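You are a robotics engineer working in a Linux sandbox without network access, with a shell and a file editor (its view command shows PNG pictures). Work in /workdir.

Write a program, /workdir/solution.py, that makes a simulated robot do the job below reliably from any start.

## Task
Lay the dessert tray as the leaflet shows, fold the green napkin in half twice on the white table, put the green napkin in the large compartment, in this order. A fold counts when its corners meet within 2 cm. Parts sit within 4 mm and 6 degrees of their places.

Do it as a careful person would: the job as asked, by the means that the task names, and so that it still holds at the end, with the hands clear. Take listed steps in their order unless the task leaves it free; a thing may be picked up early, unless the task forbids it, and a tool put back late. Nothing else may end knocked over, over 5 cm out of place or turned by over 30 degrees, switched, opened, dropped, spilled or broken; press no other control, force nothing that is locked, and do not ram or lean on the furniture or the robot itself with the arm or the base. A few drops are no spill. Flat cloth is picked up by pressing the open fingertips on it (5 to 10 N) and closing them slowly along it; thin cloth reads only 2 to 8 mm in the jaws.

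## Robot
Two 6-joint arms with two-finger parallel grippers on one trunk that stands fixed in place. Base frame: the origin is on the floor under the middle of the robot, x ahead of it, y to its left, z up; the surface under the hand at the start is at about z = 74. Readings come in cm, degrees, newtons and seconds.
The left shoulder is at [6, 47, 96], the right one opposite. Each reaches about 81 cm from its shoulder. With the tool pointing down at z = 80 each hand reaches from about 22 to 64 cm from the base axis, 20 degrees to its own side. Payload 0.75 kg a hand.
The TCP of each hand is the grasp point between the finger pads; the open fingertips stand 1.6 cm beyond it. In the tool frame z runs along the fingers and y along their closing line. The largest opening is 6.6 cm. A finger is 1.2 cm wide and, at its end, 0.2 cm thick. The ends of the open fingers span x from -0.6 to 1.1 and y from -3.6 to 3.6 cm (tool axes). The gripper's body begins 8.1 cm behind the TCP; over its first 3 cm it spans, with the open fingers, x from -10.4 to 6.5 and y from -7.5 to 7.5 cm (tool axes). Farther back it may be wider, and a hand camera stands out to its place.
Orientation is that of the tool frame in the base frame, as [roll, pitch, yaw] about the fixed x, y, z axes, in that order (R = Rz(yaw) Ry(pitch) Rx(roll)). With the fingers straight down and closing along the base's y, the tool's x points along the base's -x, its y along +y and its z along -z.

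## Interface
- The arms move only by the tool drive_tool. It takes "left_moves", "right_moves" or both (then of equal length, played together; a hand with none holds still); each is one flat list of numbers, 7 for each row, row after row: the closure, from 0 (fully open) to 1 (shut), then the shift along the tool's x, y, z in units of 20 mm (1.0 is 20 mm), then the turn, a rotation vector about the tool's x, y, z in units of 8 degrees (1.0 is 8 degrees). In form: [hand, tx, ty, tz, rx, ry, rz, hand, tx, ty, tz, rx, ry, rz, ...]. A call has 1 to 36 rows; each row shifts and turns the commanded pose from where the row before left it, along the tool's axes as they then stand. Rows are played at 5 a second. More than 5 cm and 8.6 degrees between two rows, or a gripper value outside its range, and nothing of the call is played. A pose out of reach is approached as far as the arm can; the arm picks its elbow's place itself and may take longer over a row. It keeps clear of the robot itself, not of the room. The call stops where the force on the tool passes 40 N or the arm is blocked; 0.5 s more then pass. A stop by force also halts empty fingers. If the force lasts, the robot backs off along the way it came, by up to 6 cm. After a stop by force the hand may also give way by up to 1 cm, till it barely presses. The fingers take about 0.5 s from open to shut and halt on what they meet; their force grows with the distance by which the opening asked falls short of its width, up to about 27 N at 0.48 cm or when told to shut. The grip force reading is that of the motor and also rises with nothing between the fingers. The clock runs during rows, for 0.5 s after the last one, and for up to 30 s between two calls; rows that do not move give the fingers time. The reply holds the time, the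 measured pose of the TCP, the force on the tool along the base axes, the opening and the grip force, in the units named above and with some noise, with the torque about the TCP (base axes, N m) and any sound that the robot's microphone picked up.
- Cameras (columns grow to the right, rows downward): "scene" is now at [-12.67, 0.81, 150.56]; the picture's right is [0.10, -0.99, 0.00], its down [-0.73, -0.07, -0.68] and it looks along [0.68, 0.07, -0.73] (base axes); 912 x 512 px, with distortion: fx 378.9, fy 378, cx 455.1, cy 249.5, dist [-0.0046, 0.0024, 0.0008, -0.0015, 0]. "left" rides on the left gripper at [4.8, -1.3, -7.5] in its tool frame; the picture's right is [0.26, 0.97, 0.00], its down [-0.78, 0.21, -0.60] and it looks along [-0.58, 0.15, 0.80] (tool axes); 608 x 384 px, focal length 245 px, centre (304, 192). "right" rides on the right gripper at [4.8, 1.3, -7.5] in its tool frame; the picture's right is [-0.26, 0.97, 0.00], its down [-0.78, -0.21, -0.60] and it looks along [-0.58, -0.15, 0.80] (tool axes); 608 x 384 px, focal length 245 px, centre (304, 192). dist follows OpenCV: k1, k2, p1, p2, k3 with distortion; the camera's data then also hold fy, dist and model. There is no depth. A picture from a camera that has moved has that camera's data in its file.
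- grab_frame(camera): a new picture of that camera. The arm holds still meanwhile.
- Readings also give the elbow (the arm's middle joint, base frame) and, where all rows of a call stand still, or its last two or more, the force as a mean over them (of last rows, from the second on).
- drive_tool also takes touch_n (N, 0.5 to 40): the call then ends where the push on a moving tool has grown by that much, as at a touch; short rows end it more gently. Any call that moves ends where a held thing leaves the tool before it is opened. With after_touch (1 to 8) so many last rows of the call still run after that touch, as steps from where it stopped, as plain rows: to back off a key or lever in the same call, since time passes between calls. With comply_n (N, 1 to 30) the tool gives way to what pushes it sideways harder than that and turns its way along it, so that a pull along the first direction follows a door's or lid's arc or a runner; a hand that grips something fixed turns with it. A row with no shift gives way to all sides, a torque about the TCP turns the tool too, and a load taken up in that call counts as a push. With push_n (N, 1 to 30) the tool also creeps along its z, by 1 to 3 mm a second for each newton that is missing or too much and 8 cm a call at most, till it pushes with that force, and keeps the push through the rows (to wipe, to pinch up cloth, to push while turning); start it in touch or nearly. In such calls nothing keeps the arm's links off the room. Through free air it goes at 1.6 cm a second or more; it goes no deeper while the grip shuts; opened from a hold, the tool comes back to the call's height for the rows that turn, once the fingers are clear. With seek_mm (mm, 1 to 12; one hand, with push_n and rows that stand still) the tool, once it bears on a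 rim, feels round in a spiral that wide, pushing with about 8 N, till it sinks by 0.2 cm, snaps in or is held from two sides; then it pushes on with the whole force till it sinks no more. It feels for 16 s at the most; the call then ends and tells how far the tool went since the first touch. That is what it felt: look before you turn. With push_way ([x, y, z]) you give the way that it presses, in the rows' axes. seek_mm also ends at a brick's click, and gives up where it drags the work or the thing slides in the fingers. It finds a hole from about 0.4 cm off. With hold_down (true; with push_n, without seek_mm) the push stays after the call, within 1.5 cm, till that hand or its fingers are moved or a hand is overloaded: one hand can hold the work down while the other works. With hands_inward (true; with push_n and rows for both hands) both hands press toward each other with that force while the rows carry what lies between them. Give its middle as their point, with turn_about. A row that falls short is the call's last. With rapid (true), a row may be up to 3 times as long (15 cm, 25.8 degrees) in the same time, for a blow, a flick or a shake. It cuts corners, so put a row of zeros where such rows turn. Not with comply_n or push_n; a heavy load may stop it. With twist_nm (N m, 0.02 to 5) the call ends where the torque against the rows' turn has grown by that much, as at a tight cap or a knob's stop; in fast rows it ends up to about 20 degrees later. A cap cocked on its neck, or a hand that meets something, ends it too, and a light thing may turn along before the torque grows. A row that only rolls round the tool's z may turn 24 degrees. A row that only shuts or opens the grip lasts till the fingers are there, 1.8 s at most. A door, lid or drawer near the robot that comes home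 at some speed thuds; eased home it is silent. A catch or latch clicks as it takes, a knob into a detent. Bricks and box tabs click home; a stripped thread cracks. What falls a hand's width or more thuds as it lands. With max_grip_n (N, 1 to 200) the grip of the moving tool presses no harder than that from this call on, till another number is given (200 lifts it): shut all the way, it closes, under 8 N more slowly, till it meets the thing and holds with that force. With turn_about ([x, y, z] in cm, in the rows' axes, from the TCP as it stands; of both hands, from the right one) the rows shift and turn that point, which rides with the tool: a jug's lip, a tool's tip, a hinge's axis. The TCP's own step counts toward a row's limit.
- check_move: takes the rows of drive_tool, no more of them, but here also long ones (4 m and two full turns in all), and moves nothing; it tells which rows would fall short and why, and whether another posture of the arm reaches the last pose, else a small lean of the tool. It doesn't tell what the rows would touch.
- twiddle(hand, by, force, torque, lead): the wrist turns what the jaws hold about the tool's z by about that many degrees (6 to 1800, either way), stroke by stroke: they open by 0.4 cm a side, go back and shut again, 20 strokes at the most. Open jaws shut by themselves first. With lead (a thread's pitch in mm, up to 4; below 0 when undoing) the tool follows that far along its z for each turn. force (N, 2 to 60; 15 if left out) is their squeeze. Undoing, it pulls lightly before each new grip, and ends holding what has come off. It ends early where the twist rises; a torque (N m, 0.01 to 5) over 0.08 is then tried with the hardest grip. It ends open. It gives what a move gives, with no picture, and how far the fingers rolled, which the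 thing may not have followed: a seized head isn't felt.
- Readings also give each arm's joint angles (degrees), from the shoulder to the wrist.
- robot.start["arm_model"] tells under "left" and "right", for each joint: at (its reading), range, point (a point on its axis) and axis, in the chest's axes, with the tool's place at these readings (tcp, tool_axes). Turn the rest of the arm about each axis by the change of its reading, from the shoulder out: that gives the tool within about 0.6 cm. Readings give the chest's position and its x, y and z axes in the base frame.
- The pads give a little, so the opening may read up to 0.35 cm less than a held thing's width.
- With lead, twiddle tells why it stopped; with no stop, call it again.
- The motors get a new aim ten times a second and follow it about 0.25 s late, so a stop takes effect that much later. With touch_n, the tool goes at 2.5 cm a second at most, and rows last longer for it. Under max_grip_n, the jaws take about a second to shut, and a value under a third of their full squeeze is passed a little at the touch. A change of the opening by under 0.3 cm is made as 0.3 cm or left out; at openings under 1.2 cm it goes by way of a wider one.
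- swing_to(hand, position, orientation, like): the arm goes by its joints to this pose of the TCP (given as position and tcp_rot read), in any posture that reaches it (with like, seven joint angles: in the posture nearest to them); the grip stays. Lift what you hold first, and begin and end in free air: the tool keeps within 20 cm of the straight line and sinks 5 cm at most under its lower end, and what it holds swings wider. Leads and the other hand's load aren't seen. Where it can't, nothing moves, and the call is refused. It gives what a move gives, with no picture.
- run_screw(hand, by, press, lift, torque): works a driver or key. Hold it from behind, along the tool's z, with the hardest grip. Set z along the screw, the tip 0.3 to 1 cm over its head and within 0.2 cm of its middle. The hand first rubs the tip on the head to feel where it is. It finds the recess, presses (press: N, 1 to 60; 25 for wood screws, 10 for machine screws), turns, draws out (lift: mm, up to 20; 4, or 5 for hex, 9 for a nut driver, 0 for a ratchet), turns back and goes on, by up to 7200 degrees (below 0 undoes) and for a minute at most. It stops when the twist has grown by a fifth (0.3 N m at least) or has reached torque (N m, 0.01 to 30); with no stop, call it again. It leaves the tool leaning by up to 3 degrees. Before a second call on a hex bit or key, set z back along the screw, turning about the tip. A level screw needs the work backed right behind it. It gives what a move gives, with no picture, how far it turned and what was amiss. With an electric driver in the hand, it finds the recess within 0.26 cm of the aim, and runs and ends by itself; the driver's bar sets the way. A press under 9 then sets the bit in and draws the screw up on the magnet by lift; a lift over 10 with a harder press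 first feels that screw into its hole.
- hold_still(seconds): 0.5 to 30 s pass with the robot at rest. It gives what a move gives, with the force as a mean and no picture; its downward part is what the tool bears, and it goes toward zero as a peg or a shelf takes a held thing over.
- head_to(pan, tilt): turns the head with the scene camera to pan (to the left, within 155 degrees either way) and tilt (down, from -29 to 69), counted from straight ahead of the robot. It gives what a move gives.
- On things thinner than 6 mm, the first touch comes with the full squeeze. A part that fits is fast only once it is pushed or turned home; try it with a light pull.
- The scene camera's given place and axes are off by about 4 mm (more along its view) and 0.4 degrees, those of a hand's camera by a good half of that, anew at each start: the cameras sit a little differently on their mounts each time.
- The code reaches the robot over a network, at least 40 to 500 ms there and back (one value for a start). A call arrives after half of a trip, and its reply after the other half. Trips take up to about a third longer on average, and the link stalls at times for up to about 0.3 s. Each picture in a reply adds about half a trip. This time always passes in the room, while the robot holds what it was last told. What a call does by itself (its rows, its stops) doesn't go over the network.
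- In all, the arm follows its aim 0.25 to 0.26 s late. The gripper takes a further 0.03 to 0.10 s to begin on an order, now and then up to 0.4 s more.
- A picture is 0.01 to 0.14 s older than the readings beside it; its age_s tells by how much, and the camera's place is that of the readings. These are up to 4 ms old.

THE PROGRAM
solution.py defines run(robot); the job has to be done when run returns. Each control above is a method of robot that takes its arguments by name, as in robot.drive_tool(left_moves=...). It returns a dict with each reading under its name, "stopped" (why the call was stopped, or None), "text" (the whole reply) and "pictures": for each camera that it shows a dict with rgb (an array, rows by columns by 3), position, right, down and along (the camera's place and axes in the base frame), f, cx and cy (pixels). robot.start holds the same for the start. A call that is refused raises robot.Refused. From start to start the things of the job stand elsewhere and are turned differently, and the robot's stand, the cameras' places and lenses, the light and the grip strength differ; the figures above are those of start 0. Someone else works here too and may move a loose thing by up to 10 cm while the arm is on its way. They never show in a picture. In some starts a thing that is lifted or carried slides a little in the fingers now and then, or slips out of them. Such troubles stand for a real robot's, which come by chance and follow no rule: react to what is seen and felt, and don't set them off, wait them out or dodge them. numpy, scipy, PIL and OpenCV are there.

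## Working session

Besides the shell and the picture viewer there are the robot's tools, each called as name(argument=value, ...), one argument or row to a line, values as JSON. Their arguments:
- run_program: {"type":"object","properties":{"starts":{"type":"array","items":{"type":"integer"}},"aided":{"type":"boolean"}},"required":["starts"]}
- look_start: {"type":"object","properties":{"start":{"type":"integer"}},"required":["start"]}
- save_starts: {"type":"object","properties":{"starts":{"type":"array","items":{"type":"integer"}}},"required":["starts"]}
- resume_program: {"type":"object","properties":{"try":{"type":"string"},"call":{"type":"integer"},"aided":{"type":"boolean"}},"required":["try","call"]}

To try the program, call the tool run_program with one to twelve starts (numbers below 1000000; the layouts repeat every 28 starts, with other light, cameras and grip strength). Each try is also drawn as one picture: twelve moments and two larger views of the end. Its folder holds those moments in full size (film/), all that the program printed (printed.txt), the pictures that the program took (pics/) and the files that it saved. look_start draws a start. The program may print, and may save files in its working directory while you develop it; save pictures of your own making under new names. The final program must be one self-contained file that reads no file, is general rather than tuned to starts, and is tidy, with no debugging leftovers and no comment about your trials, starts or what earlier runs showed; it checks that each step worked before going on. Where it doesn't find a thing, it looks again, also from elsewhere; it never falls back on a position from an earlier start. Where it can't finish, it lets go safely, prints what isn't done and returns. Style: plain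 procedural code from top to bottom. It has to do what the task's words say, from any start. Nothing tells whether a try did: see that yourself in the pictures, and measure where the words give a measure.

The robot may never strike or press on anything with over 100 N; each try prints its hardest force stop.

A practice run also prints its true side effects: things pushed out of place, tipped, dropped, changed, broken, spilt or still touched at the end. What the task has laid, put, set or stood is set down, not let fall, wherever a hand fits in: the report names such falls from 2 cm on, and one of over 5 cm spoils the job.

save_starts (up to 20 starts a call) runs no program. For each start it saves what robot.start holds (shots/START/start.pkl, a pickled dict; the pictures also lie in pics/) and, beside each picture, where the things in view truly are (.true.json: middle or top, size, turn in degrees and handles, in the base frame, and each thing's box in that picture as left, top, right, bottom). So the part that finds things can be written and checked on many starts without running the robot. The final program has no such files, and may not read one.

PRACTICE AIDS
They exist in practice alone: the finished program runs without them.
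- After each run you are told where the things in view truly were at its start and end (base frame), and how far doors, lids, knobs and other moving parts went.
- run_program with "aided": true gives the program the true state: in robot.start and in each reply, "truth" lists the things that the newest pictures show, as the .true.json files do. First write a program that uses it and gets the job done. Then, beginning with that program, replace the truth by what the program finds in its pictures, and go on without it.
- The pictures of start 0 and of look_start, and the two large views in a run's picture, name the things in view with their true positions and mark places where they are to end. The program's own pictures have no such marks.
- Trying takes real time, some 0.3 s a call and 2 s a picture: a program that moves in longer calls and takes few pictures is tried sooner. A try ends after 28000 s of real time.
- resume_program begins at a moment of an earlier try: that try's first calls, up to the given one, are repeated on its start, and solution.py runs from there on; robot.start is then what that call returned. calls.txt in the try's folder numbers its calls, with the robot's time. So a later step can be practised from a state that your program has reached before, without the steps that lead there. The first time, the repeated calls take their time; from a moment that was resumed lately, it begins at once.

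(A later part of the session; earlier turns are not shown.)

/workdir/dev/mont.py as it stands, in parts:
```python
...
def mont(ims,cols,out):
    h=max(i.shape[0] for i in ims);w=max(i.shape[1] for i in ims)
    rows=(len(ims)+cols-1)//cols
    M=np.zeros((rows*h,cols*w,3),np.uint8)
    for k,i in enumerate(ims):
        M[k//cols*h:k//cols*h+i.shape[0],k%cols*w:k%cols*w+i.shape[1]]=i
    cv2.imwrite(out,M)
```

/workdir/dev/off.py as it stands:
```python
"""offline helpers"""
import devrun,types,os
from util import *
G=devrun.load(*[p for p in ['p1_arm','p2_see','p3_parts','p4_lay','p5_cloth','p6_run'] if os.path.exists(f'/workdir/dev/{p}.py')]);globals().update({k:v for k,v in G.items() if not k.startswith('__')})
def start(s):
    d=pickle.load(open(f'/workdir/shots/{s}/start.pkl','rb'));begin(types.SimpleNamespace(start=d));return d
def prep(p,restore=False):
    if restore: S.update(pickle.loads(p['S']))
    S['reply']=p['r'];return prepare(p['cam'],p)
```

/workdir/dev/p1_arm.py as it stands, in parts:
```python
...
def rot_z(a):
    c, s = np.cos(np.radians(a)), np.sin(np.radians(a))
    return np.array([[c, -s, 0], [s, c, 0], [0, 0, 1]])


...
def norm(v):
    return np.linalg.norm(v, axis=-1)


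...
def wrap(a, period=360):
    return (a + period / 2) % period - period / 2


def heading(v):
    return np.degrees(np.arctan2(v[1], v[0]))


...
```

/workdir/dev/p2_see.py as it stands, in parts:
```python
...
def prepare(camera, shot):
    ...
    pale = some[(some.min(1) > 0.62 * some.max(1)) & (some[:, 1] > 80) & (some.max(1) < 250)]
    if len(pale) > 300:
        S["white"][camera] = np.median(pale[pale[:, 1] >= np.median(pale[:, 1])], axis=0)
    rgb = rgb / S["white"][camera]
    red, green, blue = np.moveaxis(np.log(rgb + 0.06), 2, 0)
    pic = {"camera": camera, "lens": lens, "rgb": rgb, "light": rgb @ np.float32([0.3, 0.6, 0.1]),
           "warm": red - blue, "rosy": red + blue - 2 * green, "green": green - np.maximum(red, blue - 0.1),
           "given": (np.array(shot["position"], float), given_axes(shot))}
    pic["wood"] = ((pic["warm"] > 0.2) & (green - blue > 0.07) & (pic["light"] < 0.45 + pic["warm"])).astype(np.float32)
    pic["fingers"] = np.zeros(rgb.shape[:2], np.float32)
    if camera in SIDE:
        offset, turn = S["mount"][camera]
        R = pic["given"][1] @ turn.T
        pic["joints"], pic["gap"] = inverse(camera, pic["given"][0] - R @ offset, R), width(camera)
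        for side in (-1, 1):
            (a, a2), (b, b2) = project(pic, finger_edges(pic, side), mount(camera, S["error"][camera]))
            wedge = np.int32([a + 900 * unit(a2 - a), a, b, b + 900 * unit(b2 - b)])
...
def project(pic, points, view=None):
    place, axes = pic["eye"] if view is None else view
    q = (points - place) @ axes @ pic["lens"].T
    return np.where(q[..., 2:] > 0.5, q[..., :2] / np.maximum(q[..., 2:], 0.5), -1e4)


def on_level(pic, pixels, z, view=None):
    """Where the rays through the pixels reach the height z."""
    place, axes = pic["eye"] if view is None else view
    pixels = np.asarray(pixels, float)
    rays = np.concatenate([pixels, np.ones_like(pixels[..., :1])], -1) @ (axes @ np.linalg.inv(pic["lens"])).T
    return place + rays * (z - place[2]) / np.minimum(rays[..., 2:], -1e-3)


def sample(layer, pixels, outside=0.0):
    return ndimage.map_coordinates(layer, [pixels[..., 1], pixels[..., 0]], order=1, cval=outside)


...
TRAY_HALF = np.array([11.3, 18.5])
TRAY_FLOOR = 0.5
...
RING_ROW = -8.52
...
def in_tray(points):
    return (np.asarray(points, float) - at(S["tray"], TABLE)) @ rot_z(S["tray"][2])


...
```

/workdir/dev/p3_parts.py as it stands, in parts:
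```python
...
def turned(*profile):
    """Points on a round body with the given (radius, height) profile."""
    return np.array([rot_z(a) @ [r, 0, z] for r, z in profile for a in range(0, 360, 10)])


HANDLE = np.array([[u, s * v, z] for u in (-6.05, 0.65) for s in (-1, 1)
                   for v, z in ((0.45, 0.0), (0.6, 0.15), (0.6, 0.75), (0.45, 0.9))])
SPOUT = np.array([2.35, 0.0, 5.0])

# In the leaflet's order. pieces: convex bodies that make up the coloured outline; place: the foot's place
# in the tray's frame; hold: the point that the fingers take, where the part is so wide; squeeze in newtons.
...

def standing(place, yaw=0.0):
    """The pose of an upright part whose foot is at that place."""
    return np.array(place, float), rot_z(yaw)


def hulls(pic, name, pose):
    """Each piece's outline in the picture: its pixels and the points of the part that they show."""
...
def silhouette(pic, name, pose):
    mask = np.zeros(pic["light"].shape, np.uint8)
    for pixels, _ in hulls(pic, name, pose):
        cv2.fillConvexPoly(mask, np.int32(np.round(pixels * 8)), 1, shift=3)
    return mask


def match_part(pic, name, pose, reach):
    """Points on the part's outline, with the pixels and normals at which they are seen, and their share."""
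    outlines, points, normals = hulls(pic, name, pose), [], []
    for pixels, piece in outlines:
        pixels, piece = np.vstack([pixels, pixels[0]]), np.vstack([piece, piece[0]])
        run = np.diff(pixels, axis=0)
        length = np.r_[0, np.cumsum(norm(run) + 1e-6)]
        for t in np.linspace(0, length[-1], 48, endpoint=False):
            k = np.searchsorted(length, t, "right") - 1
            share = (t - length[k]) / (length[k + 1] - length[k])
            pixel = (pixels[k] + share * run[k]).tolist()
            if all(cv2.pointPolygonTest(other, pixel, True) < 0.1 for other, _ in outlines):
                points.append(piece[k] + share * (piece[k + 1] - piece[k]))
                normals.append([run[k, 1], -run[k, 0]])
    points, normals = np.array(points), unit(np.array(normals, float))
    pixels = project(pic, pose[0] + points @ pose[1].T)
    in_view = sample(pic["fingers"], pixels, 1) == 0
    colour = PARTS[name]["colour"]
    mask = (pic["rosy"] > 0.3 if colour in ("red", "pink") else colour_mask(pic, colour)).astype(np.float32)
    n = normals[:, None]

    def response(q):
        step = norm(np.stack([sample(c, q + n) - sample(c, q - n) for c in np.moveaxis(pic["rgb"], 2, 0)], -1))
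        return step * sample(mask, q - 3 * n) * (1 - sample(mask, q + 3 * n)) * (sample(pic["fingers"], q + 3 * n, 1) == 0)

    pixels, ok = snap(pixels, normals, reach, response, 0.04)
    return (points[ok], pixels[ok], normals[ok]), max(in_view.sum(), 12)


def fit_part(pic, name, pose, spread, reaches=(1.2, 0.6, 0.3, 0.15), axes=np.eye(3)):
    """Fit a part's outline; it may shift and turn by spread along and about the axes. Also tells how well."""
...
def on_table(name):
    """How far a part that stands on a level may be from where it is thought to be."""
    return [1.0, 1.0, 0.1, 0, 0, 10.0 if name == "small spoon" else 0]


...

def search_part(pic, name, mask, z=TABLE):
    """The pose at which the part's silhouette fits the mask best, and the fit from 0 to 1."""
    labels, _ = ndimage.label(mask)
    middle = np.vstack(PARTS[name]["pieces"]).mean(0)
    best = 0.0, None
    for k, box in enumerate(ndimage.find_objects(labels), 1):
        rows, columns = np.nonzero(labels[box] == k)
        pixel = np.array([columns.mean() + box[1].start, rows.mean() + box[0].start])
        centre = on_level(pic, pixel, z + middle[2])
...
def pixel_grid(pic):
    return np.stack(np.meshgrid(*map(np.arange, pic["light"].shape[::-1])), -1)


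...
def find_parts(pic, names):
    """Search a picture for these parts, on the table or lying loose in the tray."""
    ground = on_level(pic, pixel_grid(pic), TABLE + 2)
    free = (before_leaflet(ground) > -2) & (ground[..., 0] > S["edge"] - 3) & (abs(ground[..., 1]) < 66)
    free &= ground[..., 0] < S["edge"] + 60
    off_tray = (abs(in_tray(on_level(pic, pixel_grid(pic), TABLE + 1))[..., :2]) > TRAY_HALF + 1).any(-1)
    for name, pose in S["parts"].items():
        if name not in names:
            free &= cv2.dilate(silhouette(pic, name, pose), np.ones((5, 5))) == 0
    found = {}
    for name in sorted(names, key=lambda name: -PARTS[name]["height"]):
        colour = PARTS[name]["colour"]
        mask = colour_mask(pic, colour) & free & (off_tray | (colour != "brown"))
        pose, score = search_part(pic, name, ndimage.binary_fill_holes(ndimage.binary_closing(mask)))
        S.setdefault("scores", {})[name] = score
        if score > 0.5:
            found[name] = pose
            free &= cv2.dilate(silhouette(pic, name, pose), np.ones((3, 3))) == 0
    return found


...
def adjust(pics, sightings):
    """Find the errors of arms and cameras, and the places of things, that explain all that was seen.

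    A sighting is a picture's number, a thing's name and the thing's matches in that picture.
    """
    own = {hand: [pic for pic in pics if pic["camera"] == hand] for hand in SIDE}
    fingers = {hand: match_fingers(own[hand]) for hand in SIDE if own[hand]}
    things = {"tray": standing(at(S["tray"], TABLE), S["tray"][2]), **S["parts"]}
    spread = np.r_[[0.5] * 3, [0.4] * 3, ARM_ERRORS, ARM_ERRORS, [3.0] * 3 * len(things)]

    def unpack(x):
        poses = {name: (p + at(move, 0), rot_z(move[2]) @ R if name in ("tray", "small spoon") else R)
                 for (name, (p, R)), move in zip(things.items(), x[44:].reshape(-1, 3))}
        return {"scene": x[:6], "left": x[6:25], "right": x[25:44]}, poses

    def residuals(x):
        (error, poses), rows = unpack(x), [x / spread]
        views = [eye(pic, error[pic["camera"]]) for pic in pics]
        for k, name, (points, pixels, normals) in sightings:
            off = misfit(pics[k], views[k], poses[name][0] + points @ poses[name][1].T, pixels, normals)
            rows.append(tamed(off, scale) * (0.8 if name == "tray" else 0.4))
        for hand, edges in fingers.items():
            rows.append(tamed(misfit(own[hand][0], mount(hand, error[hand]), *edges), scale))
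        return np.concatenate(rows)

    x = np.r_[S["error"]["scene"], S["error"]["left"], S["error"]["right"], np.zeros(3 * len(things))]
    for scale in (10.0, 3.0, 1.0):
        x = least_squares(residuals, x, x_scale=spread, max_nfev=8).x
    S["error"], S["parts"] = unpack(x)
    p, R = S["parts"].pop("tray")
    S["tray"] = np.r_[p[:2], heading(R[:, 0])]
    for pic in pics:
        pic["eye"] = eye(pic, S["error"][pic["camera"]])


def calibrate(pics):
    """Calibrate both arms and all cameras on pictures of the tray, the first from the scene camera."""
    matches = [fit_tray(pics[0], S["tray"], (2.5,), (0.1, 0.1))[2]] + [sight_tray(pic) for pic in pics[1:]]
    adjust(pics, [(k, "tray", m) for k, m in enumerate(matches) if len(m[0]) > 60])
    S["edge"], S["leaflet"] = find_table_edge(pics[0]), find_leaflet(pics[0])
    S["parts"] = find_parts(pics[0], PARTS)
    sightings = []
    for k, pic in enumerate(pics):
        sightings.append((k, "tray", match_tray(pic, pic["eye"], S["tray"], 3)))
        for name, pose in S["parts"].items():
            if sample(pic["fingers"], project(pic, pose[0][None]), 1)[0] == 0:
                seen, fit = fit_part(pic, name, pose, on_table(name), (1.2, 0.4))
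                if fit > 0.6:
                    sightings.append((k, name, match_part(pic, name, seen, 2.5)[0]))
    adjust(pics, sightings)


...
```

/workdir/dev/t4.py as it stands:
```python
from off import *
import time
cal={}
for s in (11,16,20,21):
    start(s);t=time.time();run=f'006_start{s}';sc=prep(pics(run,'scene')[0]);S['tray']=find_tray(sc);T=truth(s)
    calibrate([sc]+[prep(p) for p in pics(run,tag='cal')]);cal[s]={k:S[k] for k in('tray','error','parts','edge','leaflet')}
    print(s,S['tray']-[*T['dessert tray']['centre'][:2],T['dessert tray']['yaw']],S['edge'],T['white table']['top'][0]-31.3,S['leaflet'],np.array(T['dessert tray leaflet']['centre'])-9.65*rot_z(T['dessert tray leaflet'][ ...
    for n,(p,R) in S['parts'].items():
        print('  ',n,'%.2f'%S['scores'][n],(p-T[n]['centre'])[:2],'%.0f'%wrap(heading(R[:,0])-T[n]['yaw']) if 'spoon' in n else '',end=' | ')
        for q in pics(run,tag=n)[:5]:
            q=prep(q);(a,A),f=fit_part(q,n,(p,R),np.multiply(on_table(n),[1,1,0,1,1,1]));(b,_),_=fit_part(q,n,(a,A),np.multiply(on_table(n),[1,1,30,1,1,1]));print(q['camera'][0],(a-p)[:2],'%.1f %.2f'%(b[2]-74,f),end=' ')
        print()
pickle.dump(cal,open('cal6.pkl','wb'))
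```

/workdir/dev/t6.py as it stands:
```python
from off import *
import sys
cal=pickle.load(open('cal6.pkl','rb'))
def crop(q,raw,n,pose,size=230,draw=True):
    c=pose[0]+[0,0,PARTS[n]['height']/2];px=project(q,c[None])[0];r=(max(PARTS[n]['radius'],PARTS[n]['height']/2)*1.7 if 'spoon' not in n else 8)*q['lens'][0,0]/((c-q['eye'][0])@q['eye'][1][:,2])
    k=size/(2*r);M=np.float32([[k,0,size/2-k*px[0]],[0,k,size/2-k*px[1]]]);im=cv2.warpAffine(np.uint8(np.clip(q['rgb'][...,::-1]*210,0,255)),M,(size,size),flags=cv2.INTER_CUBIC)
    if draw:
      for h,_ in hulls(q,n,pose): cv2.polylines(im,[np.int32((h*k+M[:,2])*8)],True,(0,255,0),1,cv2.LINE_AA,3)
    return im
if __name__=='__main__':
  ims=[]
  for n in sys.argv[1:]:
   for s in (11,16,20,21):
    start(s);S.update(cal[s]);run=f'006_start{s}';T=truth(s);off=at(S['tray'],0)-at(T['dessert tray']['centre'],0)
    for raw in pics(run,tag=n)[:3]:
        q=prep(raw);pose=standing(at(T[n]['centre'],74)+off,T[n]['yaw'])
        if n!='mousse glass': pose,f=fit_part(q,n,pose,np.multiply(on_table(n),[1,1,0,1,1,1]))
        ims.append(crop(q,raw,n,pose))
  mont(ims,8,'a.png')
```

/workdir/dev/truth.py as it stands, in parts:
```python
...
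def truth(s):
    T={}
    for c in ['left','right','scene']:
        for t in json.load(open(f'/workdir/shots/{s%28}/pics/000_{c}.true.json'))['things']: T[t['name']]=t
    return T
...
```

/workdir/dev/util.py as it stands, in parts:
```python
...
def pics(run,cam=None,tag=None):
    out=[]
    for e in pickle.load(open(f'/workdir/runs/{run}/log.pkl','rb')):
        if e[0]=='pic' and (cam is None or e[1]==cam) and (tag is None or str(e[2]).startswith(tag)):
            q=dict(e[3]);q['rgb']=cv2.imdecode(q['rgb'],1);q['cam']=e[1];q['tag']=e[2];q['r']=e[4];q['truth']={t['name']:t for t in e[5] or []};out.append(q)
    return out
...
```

```bash
cd /workdir/dev; python - <<'E'
s=open('p3_parts.py').read()
a=s.index("# In the leaflet's order");b=s.index('def standing')
s=s[:a]+'''GLASS, CHERRY, JUG, LID, MACARON, SPOON = "mousse glass", "cherry", "cream jug", "jug lid", "macaron", "small spoon"

# In the leaflet's order. pieces: convex bodies that together make up the coloured outline (for the glass, the
# mousse's top and the rim through which it is seen); place: where the foot goes in the tray's frame;
# hold: the point that the fingers take, where the part is so wide; squeeze: in newtons.
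PARTS = {
    GLASS: dict(hue=(8, 33), pieces=[turned((2.45, 5.2)), turned((2.6, 6.4))], radius=2.8, height=6.4,
                place=(-7.0, RING_ROW, TRAY_FLOOR), hold=(0, 0, 4.4), wide=5.6, squeeze=22),
    CHERRY: dict(hue=(33, 58), pieces=[turned((0.55, 0), (0.95, 0.4), (1.13, 1), (0.95, 1.6), (0.45, 2))],
                 radius=1.15, height=2.0, place=(-7.0, RING_ROW, 5.7), hold=(0, 0, 1.0), wide=2.3, squeeze=8),
    JUG: dict(hue=(171, 205), radius=2.1, height=5.0,
              pieces=[turned((1.9, 0), (2.1, 1.5), (2.1, 2.6), (1.75, 4.2)), turned((1.75, 4.2), (1.9, 5))],
              place=(0.5, RING_ROW, TRAY_FLOOR), hold=(0, 0, 2.2), wide=4.2, squeeze=20),
    LID: dict(hue=(171, 205), radius=1.9, height=2.7,
              pieces=[turned((1.9, 0.7), (1.9, 0.9), (0.6, 1.3)), turned((1.3, 0), (1.4, 0.7)),
                      turned((0.55, 1.3), (0.75, 2.3), (0.45, 2.7))],
              place=(0.5, RING_ROW, 4.8), hold=(0, 0, 2.2), wide=1.5, squeeze=14),
    MACARON: dict(hue=(58, 95), pieces=[turned((1.3, 0), (1.7, 0.4), (1.7, 1.55), (1.2, 1.95))], radius=1.7,
                  height=2.0, place=(7.4, RING_ROW, TRAY_FLOOR), hold=(0, 0, 1.15), wide=3.4, squeeze=8),
    SPOON: dict(hue=(145, 172), pieces=[HANDLE], radius=1.2, height=1.1,
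                place=(0.0, -15.0, TRAY_FLOOR), hold=(-1.6, 0, 0.8), wide=1.2, squeeze=20),
}


def colour_mask(pic, name, leeway=0):
    """The pixels that have the part's hue."""
    low, high = PARTS[name]["hue"]
    return ((pic["hue"] > low - leeway) & (pic["hue"] < high + leeway) & (pic["vivid"] > 0.27)
            & (pic["green"] < 0.02) & (pic["fingers"] == 0))


'''+s[b:]
s=s.replace('''    mask = np.zeros(pic["light"].shape, np.uint8)
    for pixels, _ in hulls(pic, name, pose):
        cv2.fillConvexPoly(mask, np.int32(np.round(pixels * 8)), 1, shift=3)
    return mask
''','''    masks = [cv2.fillConvexPoly(np.zeros(pic["light"].shape, np.uint8), np.int32(np.round(pixels * 8)), 1, shift=3)
             for pixels, _ in hulls(pic, name, pose)]
    return np.min(masks, 0) if name == GLASS else np.max(masks, 0)
''')
s=s.replace('''    outlines, points, normals = hulls(pic, name, pose), [], []
''','''    outlines, points, normals = hulls(pic, name, pose), [], []
    inward = -1 if name == GLASS else 1
''')
s=s.replace("all(cv2.pointPolygonTest(other, pixel, True) < 0.1","all(inward * cv2.pointPolygonTest(other, pixel, True) < 0.1")
s=s.replace('''    colour = PARTS[name]["colour"]
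    mask = (pic["rosy"] > 0.3 if colour in ("red", "pink") else colour_mask(pic, colour)).astype(np.float32)
    n = normals[:, None]
''','''    mask, n = colour_mask(pic, name, 0 if name == GLASS else 8).astype(np.float32), normals[:, None]
''')
s=s.replace('name == "small spoon"','name == SPOON').replace('("tray", "small spoon")','("tray", SPOON)')
s=s.replace('''        colour = PARTS[name]["colour"]
        mask = colour_mask(pic, colour) & free & (off_tray | (colour != "brown"))
        pose, score = search_part(pic, name, ndimage.binary_fill_holes(ndimage.binary_closing(mask)))
''','''        mask = ndimage.binary_closing(colour_mask(pic, name, 2) & free, iterations=2)
        pose, score = search_part(pic, name, ndimage.binary_fill_holes(mask))
''')
s=s.replace('''    off_tray = (abs(in_tray(on_level(pic, pixel_grid(pic), TABLE + 1))[..., :2]) > TRAY_HALF + 1).any(-1)
''','')
open('p3_parts.py','w').write(s)
s=open('p2_see.py').read()
s=s.replace('''    pic["wood"] = (''','''    pic["vivid"], pic["hue"] = cv2.cartToPolar(pic["warm"], pic["rosy"], angleInDegrees=True)
    pic["wood"] = (''')
open('p2_see.py','w').write(s)
E
sed -i "s/^    for n,(p,R) in S\['parts'\].items():/    print({k:round(float(v),2) for k,v in S['scores'].items()})\n    for n,(p,R) in S['parts'].items():/" t4.py; python t4.py | grep -v -e lid -e macaron -e spoon -e cherry; python t4.py | grep '{'
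```

```text
11 [0.13 0.68 0.41] 21.75 21.2 [62.5 12.   2. ] [61.55 11.6  87.3 ] 0.7485095 0.0 10
   mousse glass 0.88 [-0.29  0.52]  | r [0.14 0.04] 0.3 0.85 r [-0.02 -0.31] 0.7 0.51 r [-0.1   0.24] 0.8 0.50 
16 [ 0.34 -0.15 -0.18] 22.25 21.2 [63.5 -0.5 -3. ] [62.67  0.17 87.3 ] 0.7389715 -4.0 8
   mousse glass 0.86 [ 0.2  -0.21]  | r [ 0.12 -0.06] 0.5 0.45 r [ 0.08 -0.04] 0.9 0.46 r [ 0.45 -0.1 ] 0.5 0.54 
20 [-0.09  0.52  0.17] 22.0 21.2 [64.5 15.   5. ] [63.97 14.93 87.3 ] 0.7301271 4.0 8
   mousse glass 0.85 [-0.12  0.21]  | l [-0.33  0.19] 0.4 0.74 l [-0.28  0.39] 0.8 0.46 
   cream jug 0.81 [-0.4   0.37]  | l [-0.28  0.13] -0.1 0.68 l [-0.16  0.15] -0.2 0.77 
21 [ 0.66  0.22 -0.25] 26.0 26.2 [60.   5.5  2. ] [58.46  5.79 87.3 ] 0.7582513 3.0 9
   mousse glass 0.81 [0.69 0.1 ]  | r [-0.08 -0.04] 0.4 0.62 r [-0.11  0.04] 0.8 0.44 r [-0.23 -0.13] 0.7 0.47 
   cream jug 0.77 [0.58 0.25]  | r [-0.15 -0.07] -0.6 0.55 r [-0.16 -0.2 ] -0.3 0.68 r [-0.36 -0.12] -0.4 0.48 
{'mousse glass': 0.88, 'cream jug': 0.36, 'jug lid': 0.8, 'cherry': 0.7, 'macaron': 0.93, 'small spoon': 0.71}
{'mousse glass': 0.86, 'cream jug': 0.48, 'jug lid': 0.82, 'cherry': 0.67, 'macaron': 0.94, 'small spoon': 0.58}
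{'mousse glass': 0.85, 'cream jug': 0.81, 'jug lid': 0.85, 'cherry': 0.69, 'macaron': 0.92, 'small spoon': 0.56}
{'mousse glass': 0.81, 'cream jug': 0.77, 'jug lid': 0.89, 'cherry': 0.72, 'macaron': 0.94, 'small spoon': 0.69}
```

```bash
cd /workdir/dev; cat > t8.py <<'E'
from t6 import *
ims=[]
for n in (JUG,SPOON):
 for s in (11,16,20,21):
    start(s);S.update(cal[s]);run=f'006_start{s}';T=truth(s);off=at(S['tray'],0)-at(T['dessert tray']['centre'],0)
    q=prep(pics(run,'scene')[0]);pose=standing(at(T[n]['centre'],74)+off,T[n]['yaw'])
    ims.append(crop(q,0,n,pose));q['rgb']=np.dstack([colour_mask(q,n,2)]*3).astype(np.float32);ims.append(crop(q,0,n,pose))
for s in (11,16,20,21):
    n=GLASS
    start(s);S.update(cal[s]);run=f'006_start{s}';T=truth(s);off=at(S['tray'],0)-at(T['dessert tray']['centre'],0)
    for raw in pics(run,tag=n)[:2]:
      q=prep(raw);pose=S['parts'][n]
      ims.append(crop(q,0,n,pose));q['rgb']=np.dstack([colour_mask(q,n,0)]*3).astype(np.float32);ims.append(crop(q,0,n,pose))
mont(ims,8,'a.png')
E
python t8.py
```

```text
(no output)
```

View /workdir/dev/a.png

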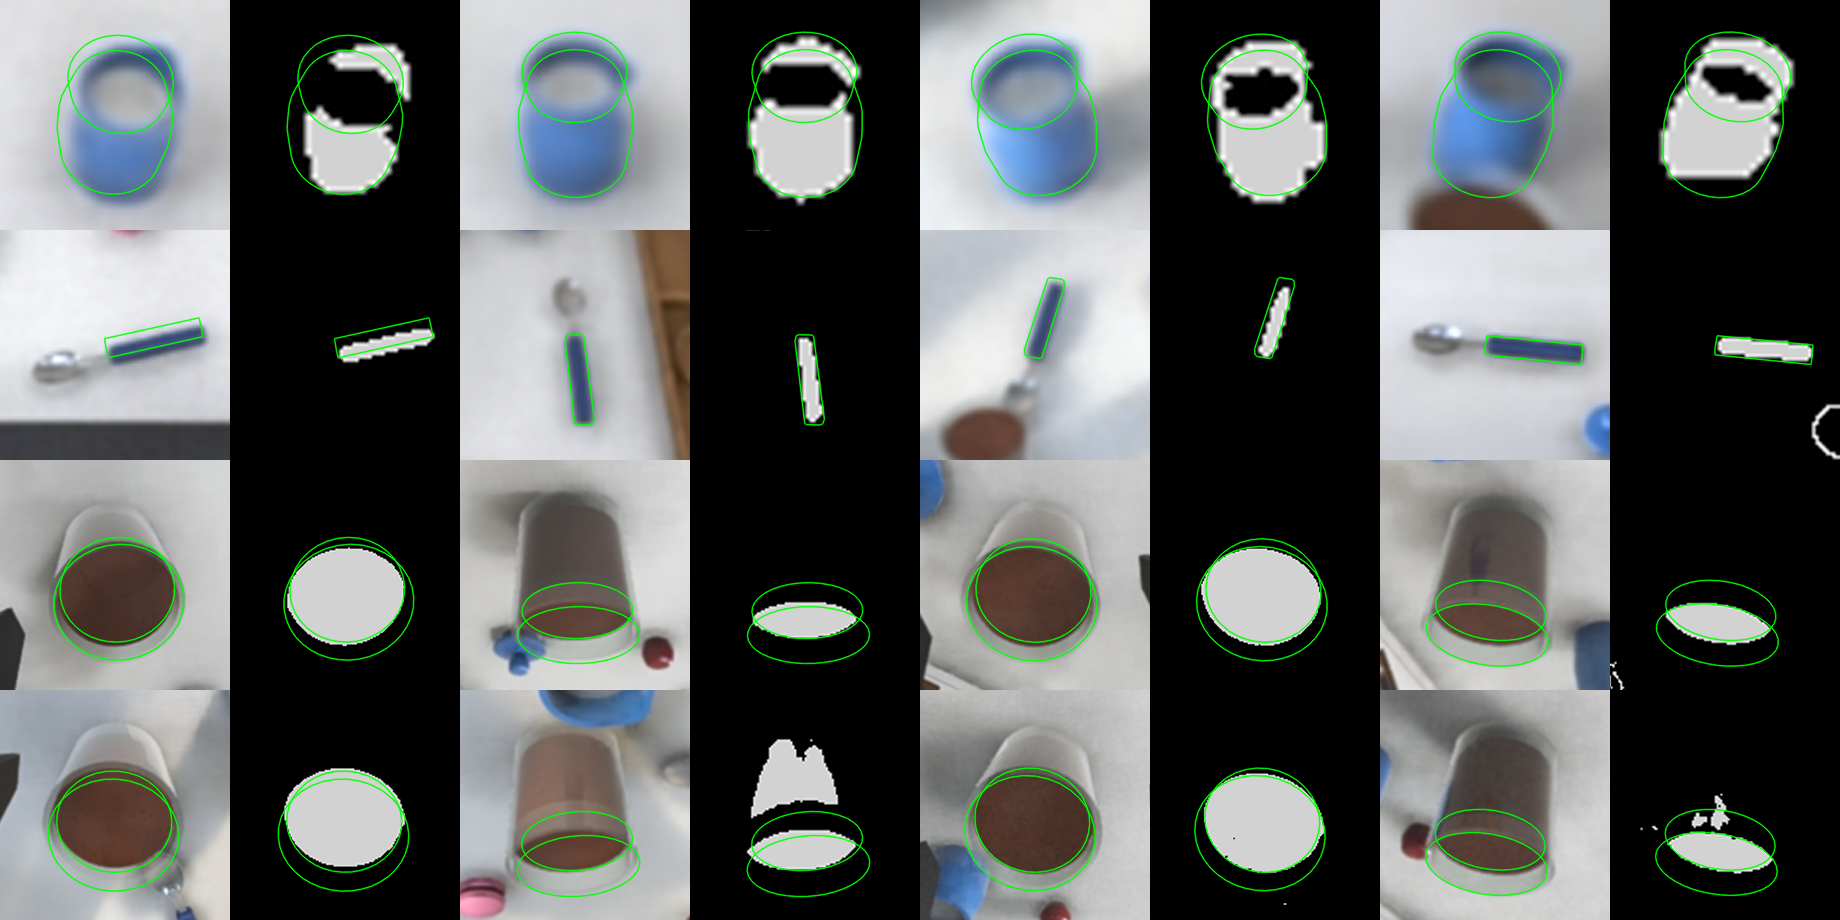

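```bash
cd /workdir/dev; python - <<'E'
s=open('p3_parts.py').read()
s=s.replace("ndimage.binary_closing(colour_mask(pic, name, 2) & free, iterations=2)","ndimage.binary_closing(colour_mask(pic, name, 2) & free, np.ones((3, 3)), 5 if name == JUG else 1)")
s=s.replace('(pic["vivid"] > 0.27)','(pic["vivid"] > 0.25)')
open('p3_parts.py','w').write(s)
E
cat > t9.py <<'E'
from t6 import *
Q=[]
for s in (11,16,20,21):
    start(s);S.update(cal[s]);run=f'006_start{s}'
    Q+=[(prep(raw),S['parts'][GLASS]) for raw in pics(run,tag=GLASS)]
for r,z,r2 in itertools.product((2.5,2.55,2.6),(5.2,5.3,5.4,5.5),(2.55,2.62,2.7)):
    PARTS[GLASS]['pieces']=[turned((r,z)),turned((r2,6.4))]
    o=[fit_part(q,GLASS,p,[1,1,0,0,0,0]) for q,p in Q]
    f=np.mean([f for _,f in o])
    if f>.8: print(r,z,r2,'%.2f'%f,'%.2f'%np.mean([norm(a[0][0]-p[0]) for a,(q,p) in zip(o,Q)]))
E
python t9.py
```

```text
2.5 5.2 2.7 0.84 0.23
2.5 5.3 2.55 0.89 0.24
2.5 5.3 2.62 0.94 0.21
2.5 5.3 2.7 0.93 0.20
2.5 5.4 2.55 0.95 0.22
2.5 5.4 2.62 0.94 0.20
2.5 5.4 2.7 0.88 0.18
2.5 5.5 2.55 0.95 0.25
2.5 5.5 2.62 0.89 0.22
2.55 5.2 2.7 0.92 0.21
2.55 5.3 2.55 0.94 0.23
2.55 5.3 2.62 0.96 0.20
2.55 5.3 2.7 0.92 0.19
2.55 5.4 2.55 0.95 0.23
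2.55 5.4 2.62 0.92 0.20
2.55 5.4 2.7 0.83 0.19
2.55 5.5 2.55 0.89 0.27
2.6 5.2 2.62 0.87 0.22
2.6 5.2 2.7 0.91 0.20
2.6 5.3 2.55 0.93 0.22
2.6 5.3 2.62 0.90 0.20
2.6 5.3 2.7 0.81 0.19
2.6 5.4 2.55 0.90 0.25
2.6 5.4 2.62 0.81 0.21
```

```bash
cd /workdir/dev; python - <<'E'
s=open('p3_parts.py').read()
a=s.index("# In the leaflet's order");b=s.index('def colour_mask')
s=s[:a]+'''# In the leaflet's order. pieces: convex bodies that together make up the coloured outline (for the glass, the
# mousse's top and the rim through which it is seen); place: where the foot goes, on the tray or on another
# part; hold: the point that the fingers take, where the part is so wide; bite: how far the tips pass it.
PARTS = {
    GLASS: dict(hue=(8, 33), radius=2.8, height=6.4, pieces=[turned((2.53, 5.35)), turned((2.62, 6.4))],
                on=TRAY, place=(-7.0, RING_ROW, TRAY_FLOOR), hold=(0, 0, 4.8), wide=5.6, bite=1.3, squeeze=22),
    CHERRY: dict(hue=(33, 58), radius=1.15, height=2.0,
                 pieces=[turned((0.55, 0), (0.95, 0.4), (1.13, 1), (0.95, 1.6), (0.45, 2))],
                 on=GLASS, place=(0, 0, 5.35), hold=(0, 0, 1.0), wide=2.3, bite=0.55, squeeze=8),
    JUG: dict(hue=(171, 205), radius=2.1, height=5.0,
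              pieces=[turned((1.9, 0), (2.1, 1.5), (2.1, 2.6), (1.75, 4.2)), turned((1.75, 4.2), (1.9, 5))],
              on=TRAY, place=(0.5, RING_ROW, TRAY_FLOOR), hold=(0, 0, 2.4), wide=4.2, bite=1.0, squeeze=20),
    LID: dict(hue=(171, 205), radius=1.9, height=2.7,
              pieces=[turned((1.9, 0.7), (1.9, 0.9), (0.6, 1.3)), turned((1.3, 0), (1.4, 0.7)),
                      turned((0.55, 1.3), (0.75, 2.3), (0.45, 2.7))],
              on=JUG, place=(0, 0, 4.3), hold=(0, 0, 2.25), wide=1.5, bite=0.6, squeeze=14),
    MACARON: dict(hue=(58, 95), radius=1.7, height=2.0,
                  pieces=[turned((1.3, 0), (1.7, 0.4), (1.7, 1.55), (1.2, 1.95))],
                  on=TRAY, place=(7.4, RING_ROW, TRAY_FLOOR), hold=(0, 0, 1.15), wide=3.4, bite=0.65, squeeze=8),
    SPOON: dict(hue=(145, 172), radius=1.2, height=1.1, pieces=[HANDLE],
                on=TRAY, place=(0.0, -15.0, TRAY_FLOOR), hold=(-2.2, 0, 0.55), wide=1.2, bite=0.4, squeeze=20),
}


'''+s[b:]
s=s.replace('GLASS, CHERRY, JUG, LID, MACARON, SPOON = "mousse glass", "cherry", "cream jug", "jug lid", "macaron", "small spoon"','TRAY, GLASS, CHERRY, JUG, LID, MACARON, SPOON = (\n    "dessert tray", "mousse glass", "cherry", "cream jug", "jug lid", "macaron", "small spoon")')
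s=s.replace('{"tray": standing','{TRAY: standing').replace('("tray", SPOON)','(TRAY, SPOON)').replace('name == "tray"','name == TRAY').replace('.pop("tray")','.pop(TRAY)').replace('(k, "tray"','(k, TRAY')
s=s.replace('SPOUT = np.array([2.35, 0.0, 5.0])\n','')
s=s.replace('''def search_part(''','''def find_spout(pic, pose):
    """The heading of the jug's spout, and whether it was seen or only must be where the body hides it."""
    angles = np.arange(360.0)
    rays = np.array([rot_z(a)[:, 0] for a in angles])
    pixels = project(pic, pose[0] + 4.95 * UP + rays[:, None] * np.linspace(1.85, 2.5, 14)[:, None])
    blue = np.clip(-sample(pic["warm"], pixels) / 0.2 - 0.75, 0, 1)
    extent = np.minimum.accumulate(blue, axis=1).sum(1) * 0.05
    covered = np.maximum(pic["fingers"], silhouette(pic, JUG, pose))
    hidden = sample(covered, pixels[:, 6:], 1).max(1) > 0.5
    shown = ndimage.gaussian_filter1d(1.0 - hidden, 25, mode="wrap")
    extent = np.where(hidden, 0, extent - ndimage.gaussian_filter1d(extent * ~hidden, 25, mode="wrap") / (shown + 1e-6))
    bump = ndimage.gaussian_filter1d(extent, 7, mode="wrap")
    peak = bump.argmax()
    S["bump"] = bump[peak]
    if bump[peak] > 0.06 and not hidden[abs(wrap(angles - peak)) < 14].any():
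        return angles[peak], True
    return angles[peak] if bump[peak] > 0.06 else heading(pic["eye"][0] - pose[0]), False


def search_part(''')
open('p3_parts.py','w').write(s)
E
python t4.py | grep '{'
cat > t9.py <<'E'
from t6 import *
for s in (11,16,20,21):
    start(s);S.update(cal[s]);run=f'006_start{s}';T=truth(s)
    for raw in pics(run,tag=JUG):
        q=prep(raw);p,f=fit_part(q,JUG,S['parts'][JUG],on_table(JUG));a,ok=find_spout(q,p);print(s,'%.2f'%f,wrap(a-T[JUG]['yaw']),ok,'%.3f'%S['bump'],'rel %.0f'%wrap(T[JUG]['yaw']-heading(p[0]-q['eye'][0])))
E
python t9.py
```

```text
{'mousse glass': 0.83, 'cream jug': 0.73, 'jug lid': 0.84, 'cherry': 0.7, 'macaron': 0.98, 'small spoon': 0.71}
{'mousse glass': 0.82, 'cream jug': 0.81, 'jug lid': 0.84, 'cherry': 0.7, 'macaron': 0.95, 'small spoon': 0.62}
{'mousse glass': 0.81, 'cream jug': 0.86, 'jug lid': 0.89, 'cherry': 0.7, 'macaron': 0.95, 'small spoon': 0.62}
{'mousse glass': 0.77, 'cream jug': 0.76, 'jug lid': 0.89, 'cherry': 0.76, 'macaron': 0.95, 'small spoon': 0.72}
11 0.55 4.0 True 0.151 rel -83
11 0.75 6.0 False 0.088 rel -123
11 0.62 0.0 True 0.168 rel 22
11 0.62 -5.0 True 0.160 rel 61
16 0.81 6.0 True 0.123 rel -86
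16 0.79 0.0 True 0.196 rel -6
20 0.70 0.0 True 0.168 rel -11
20 0.73 4.0 True 0.142 rel 36
21 0.57 2.0 True 0.152 rel -83
21 0.71 7.0 False 0.105 rel -127
21 0.48 3.0 True 0.152 rel -46
```

```bash
cd /workdir/dev; cat > t9.py <<'E'
from t6 import *
ims=[]
for s in (11,16,21):
    start(s);S.update(cal[s]);run=f'006_start{s}';T=truth(s)
    for raw in pics(run,tag=JUG):
        q=prep(raw);p,f=fit_part(q,JUG,S['parts'][JUG],on_table(JUG));old=PARTS[JUG]['pieces']
        PARTS[JUG]['pieces']=[old[0],turned((1.9,5)),turned((1.55,5)),np.array([[0,0,5],rot_z(T[JUG]['yaw'])@[2.35,0,5]])];ims.append(crop(q,0,JUG,p,520)[70:-70,90:-90]);PARTS[JUG]['pieces']=old
mont(ims,5,'a.png')
E
python t9.py
```

```text
(no output)
```

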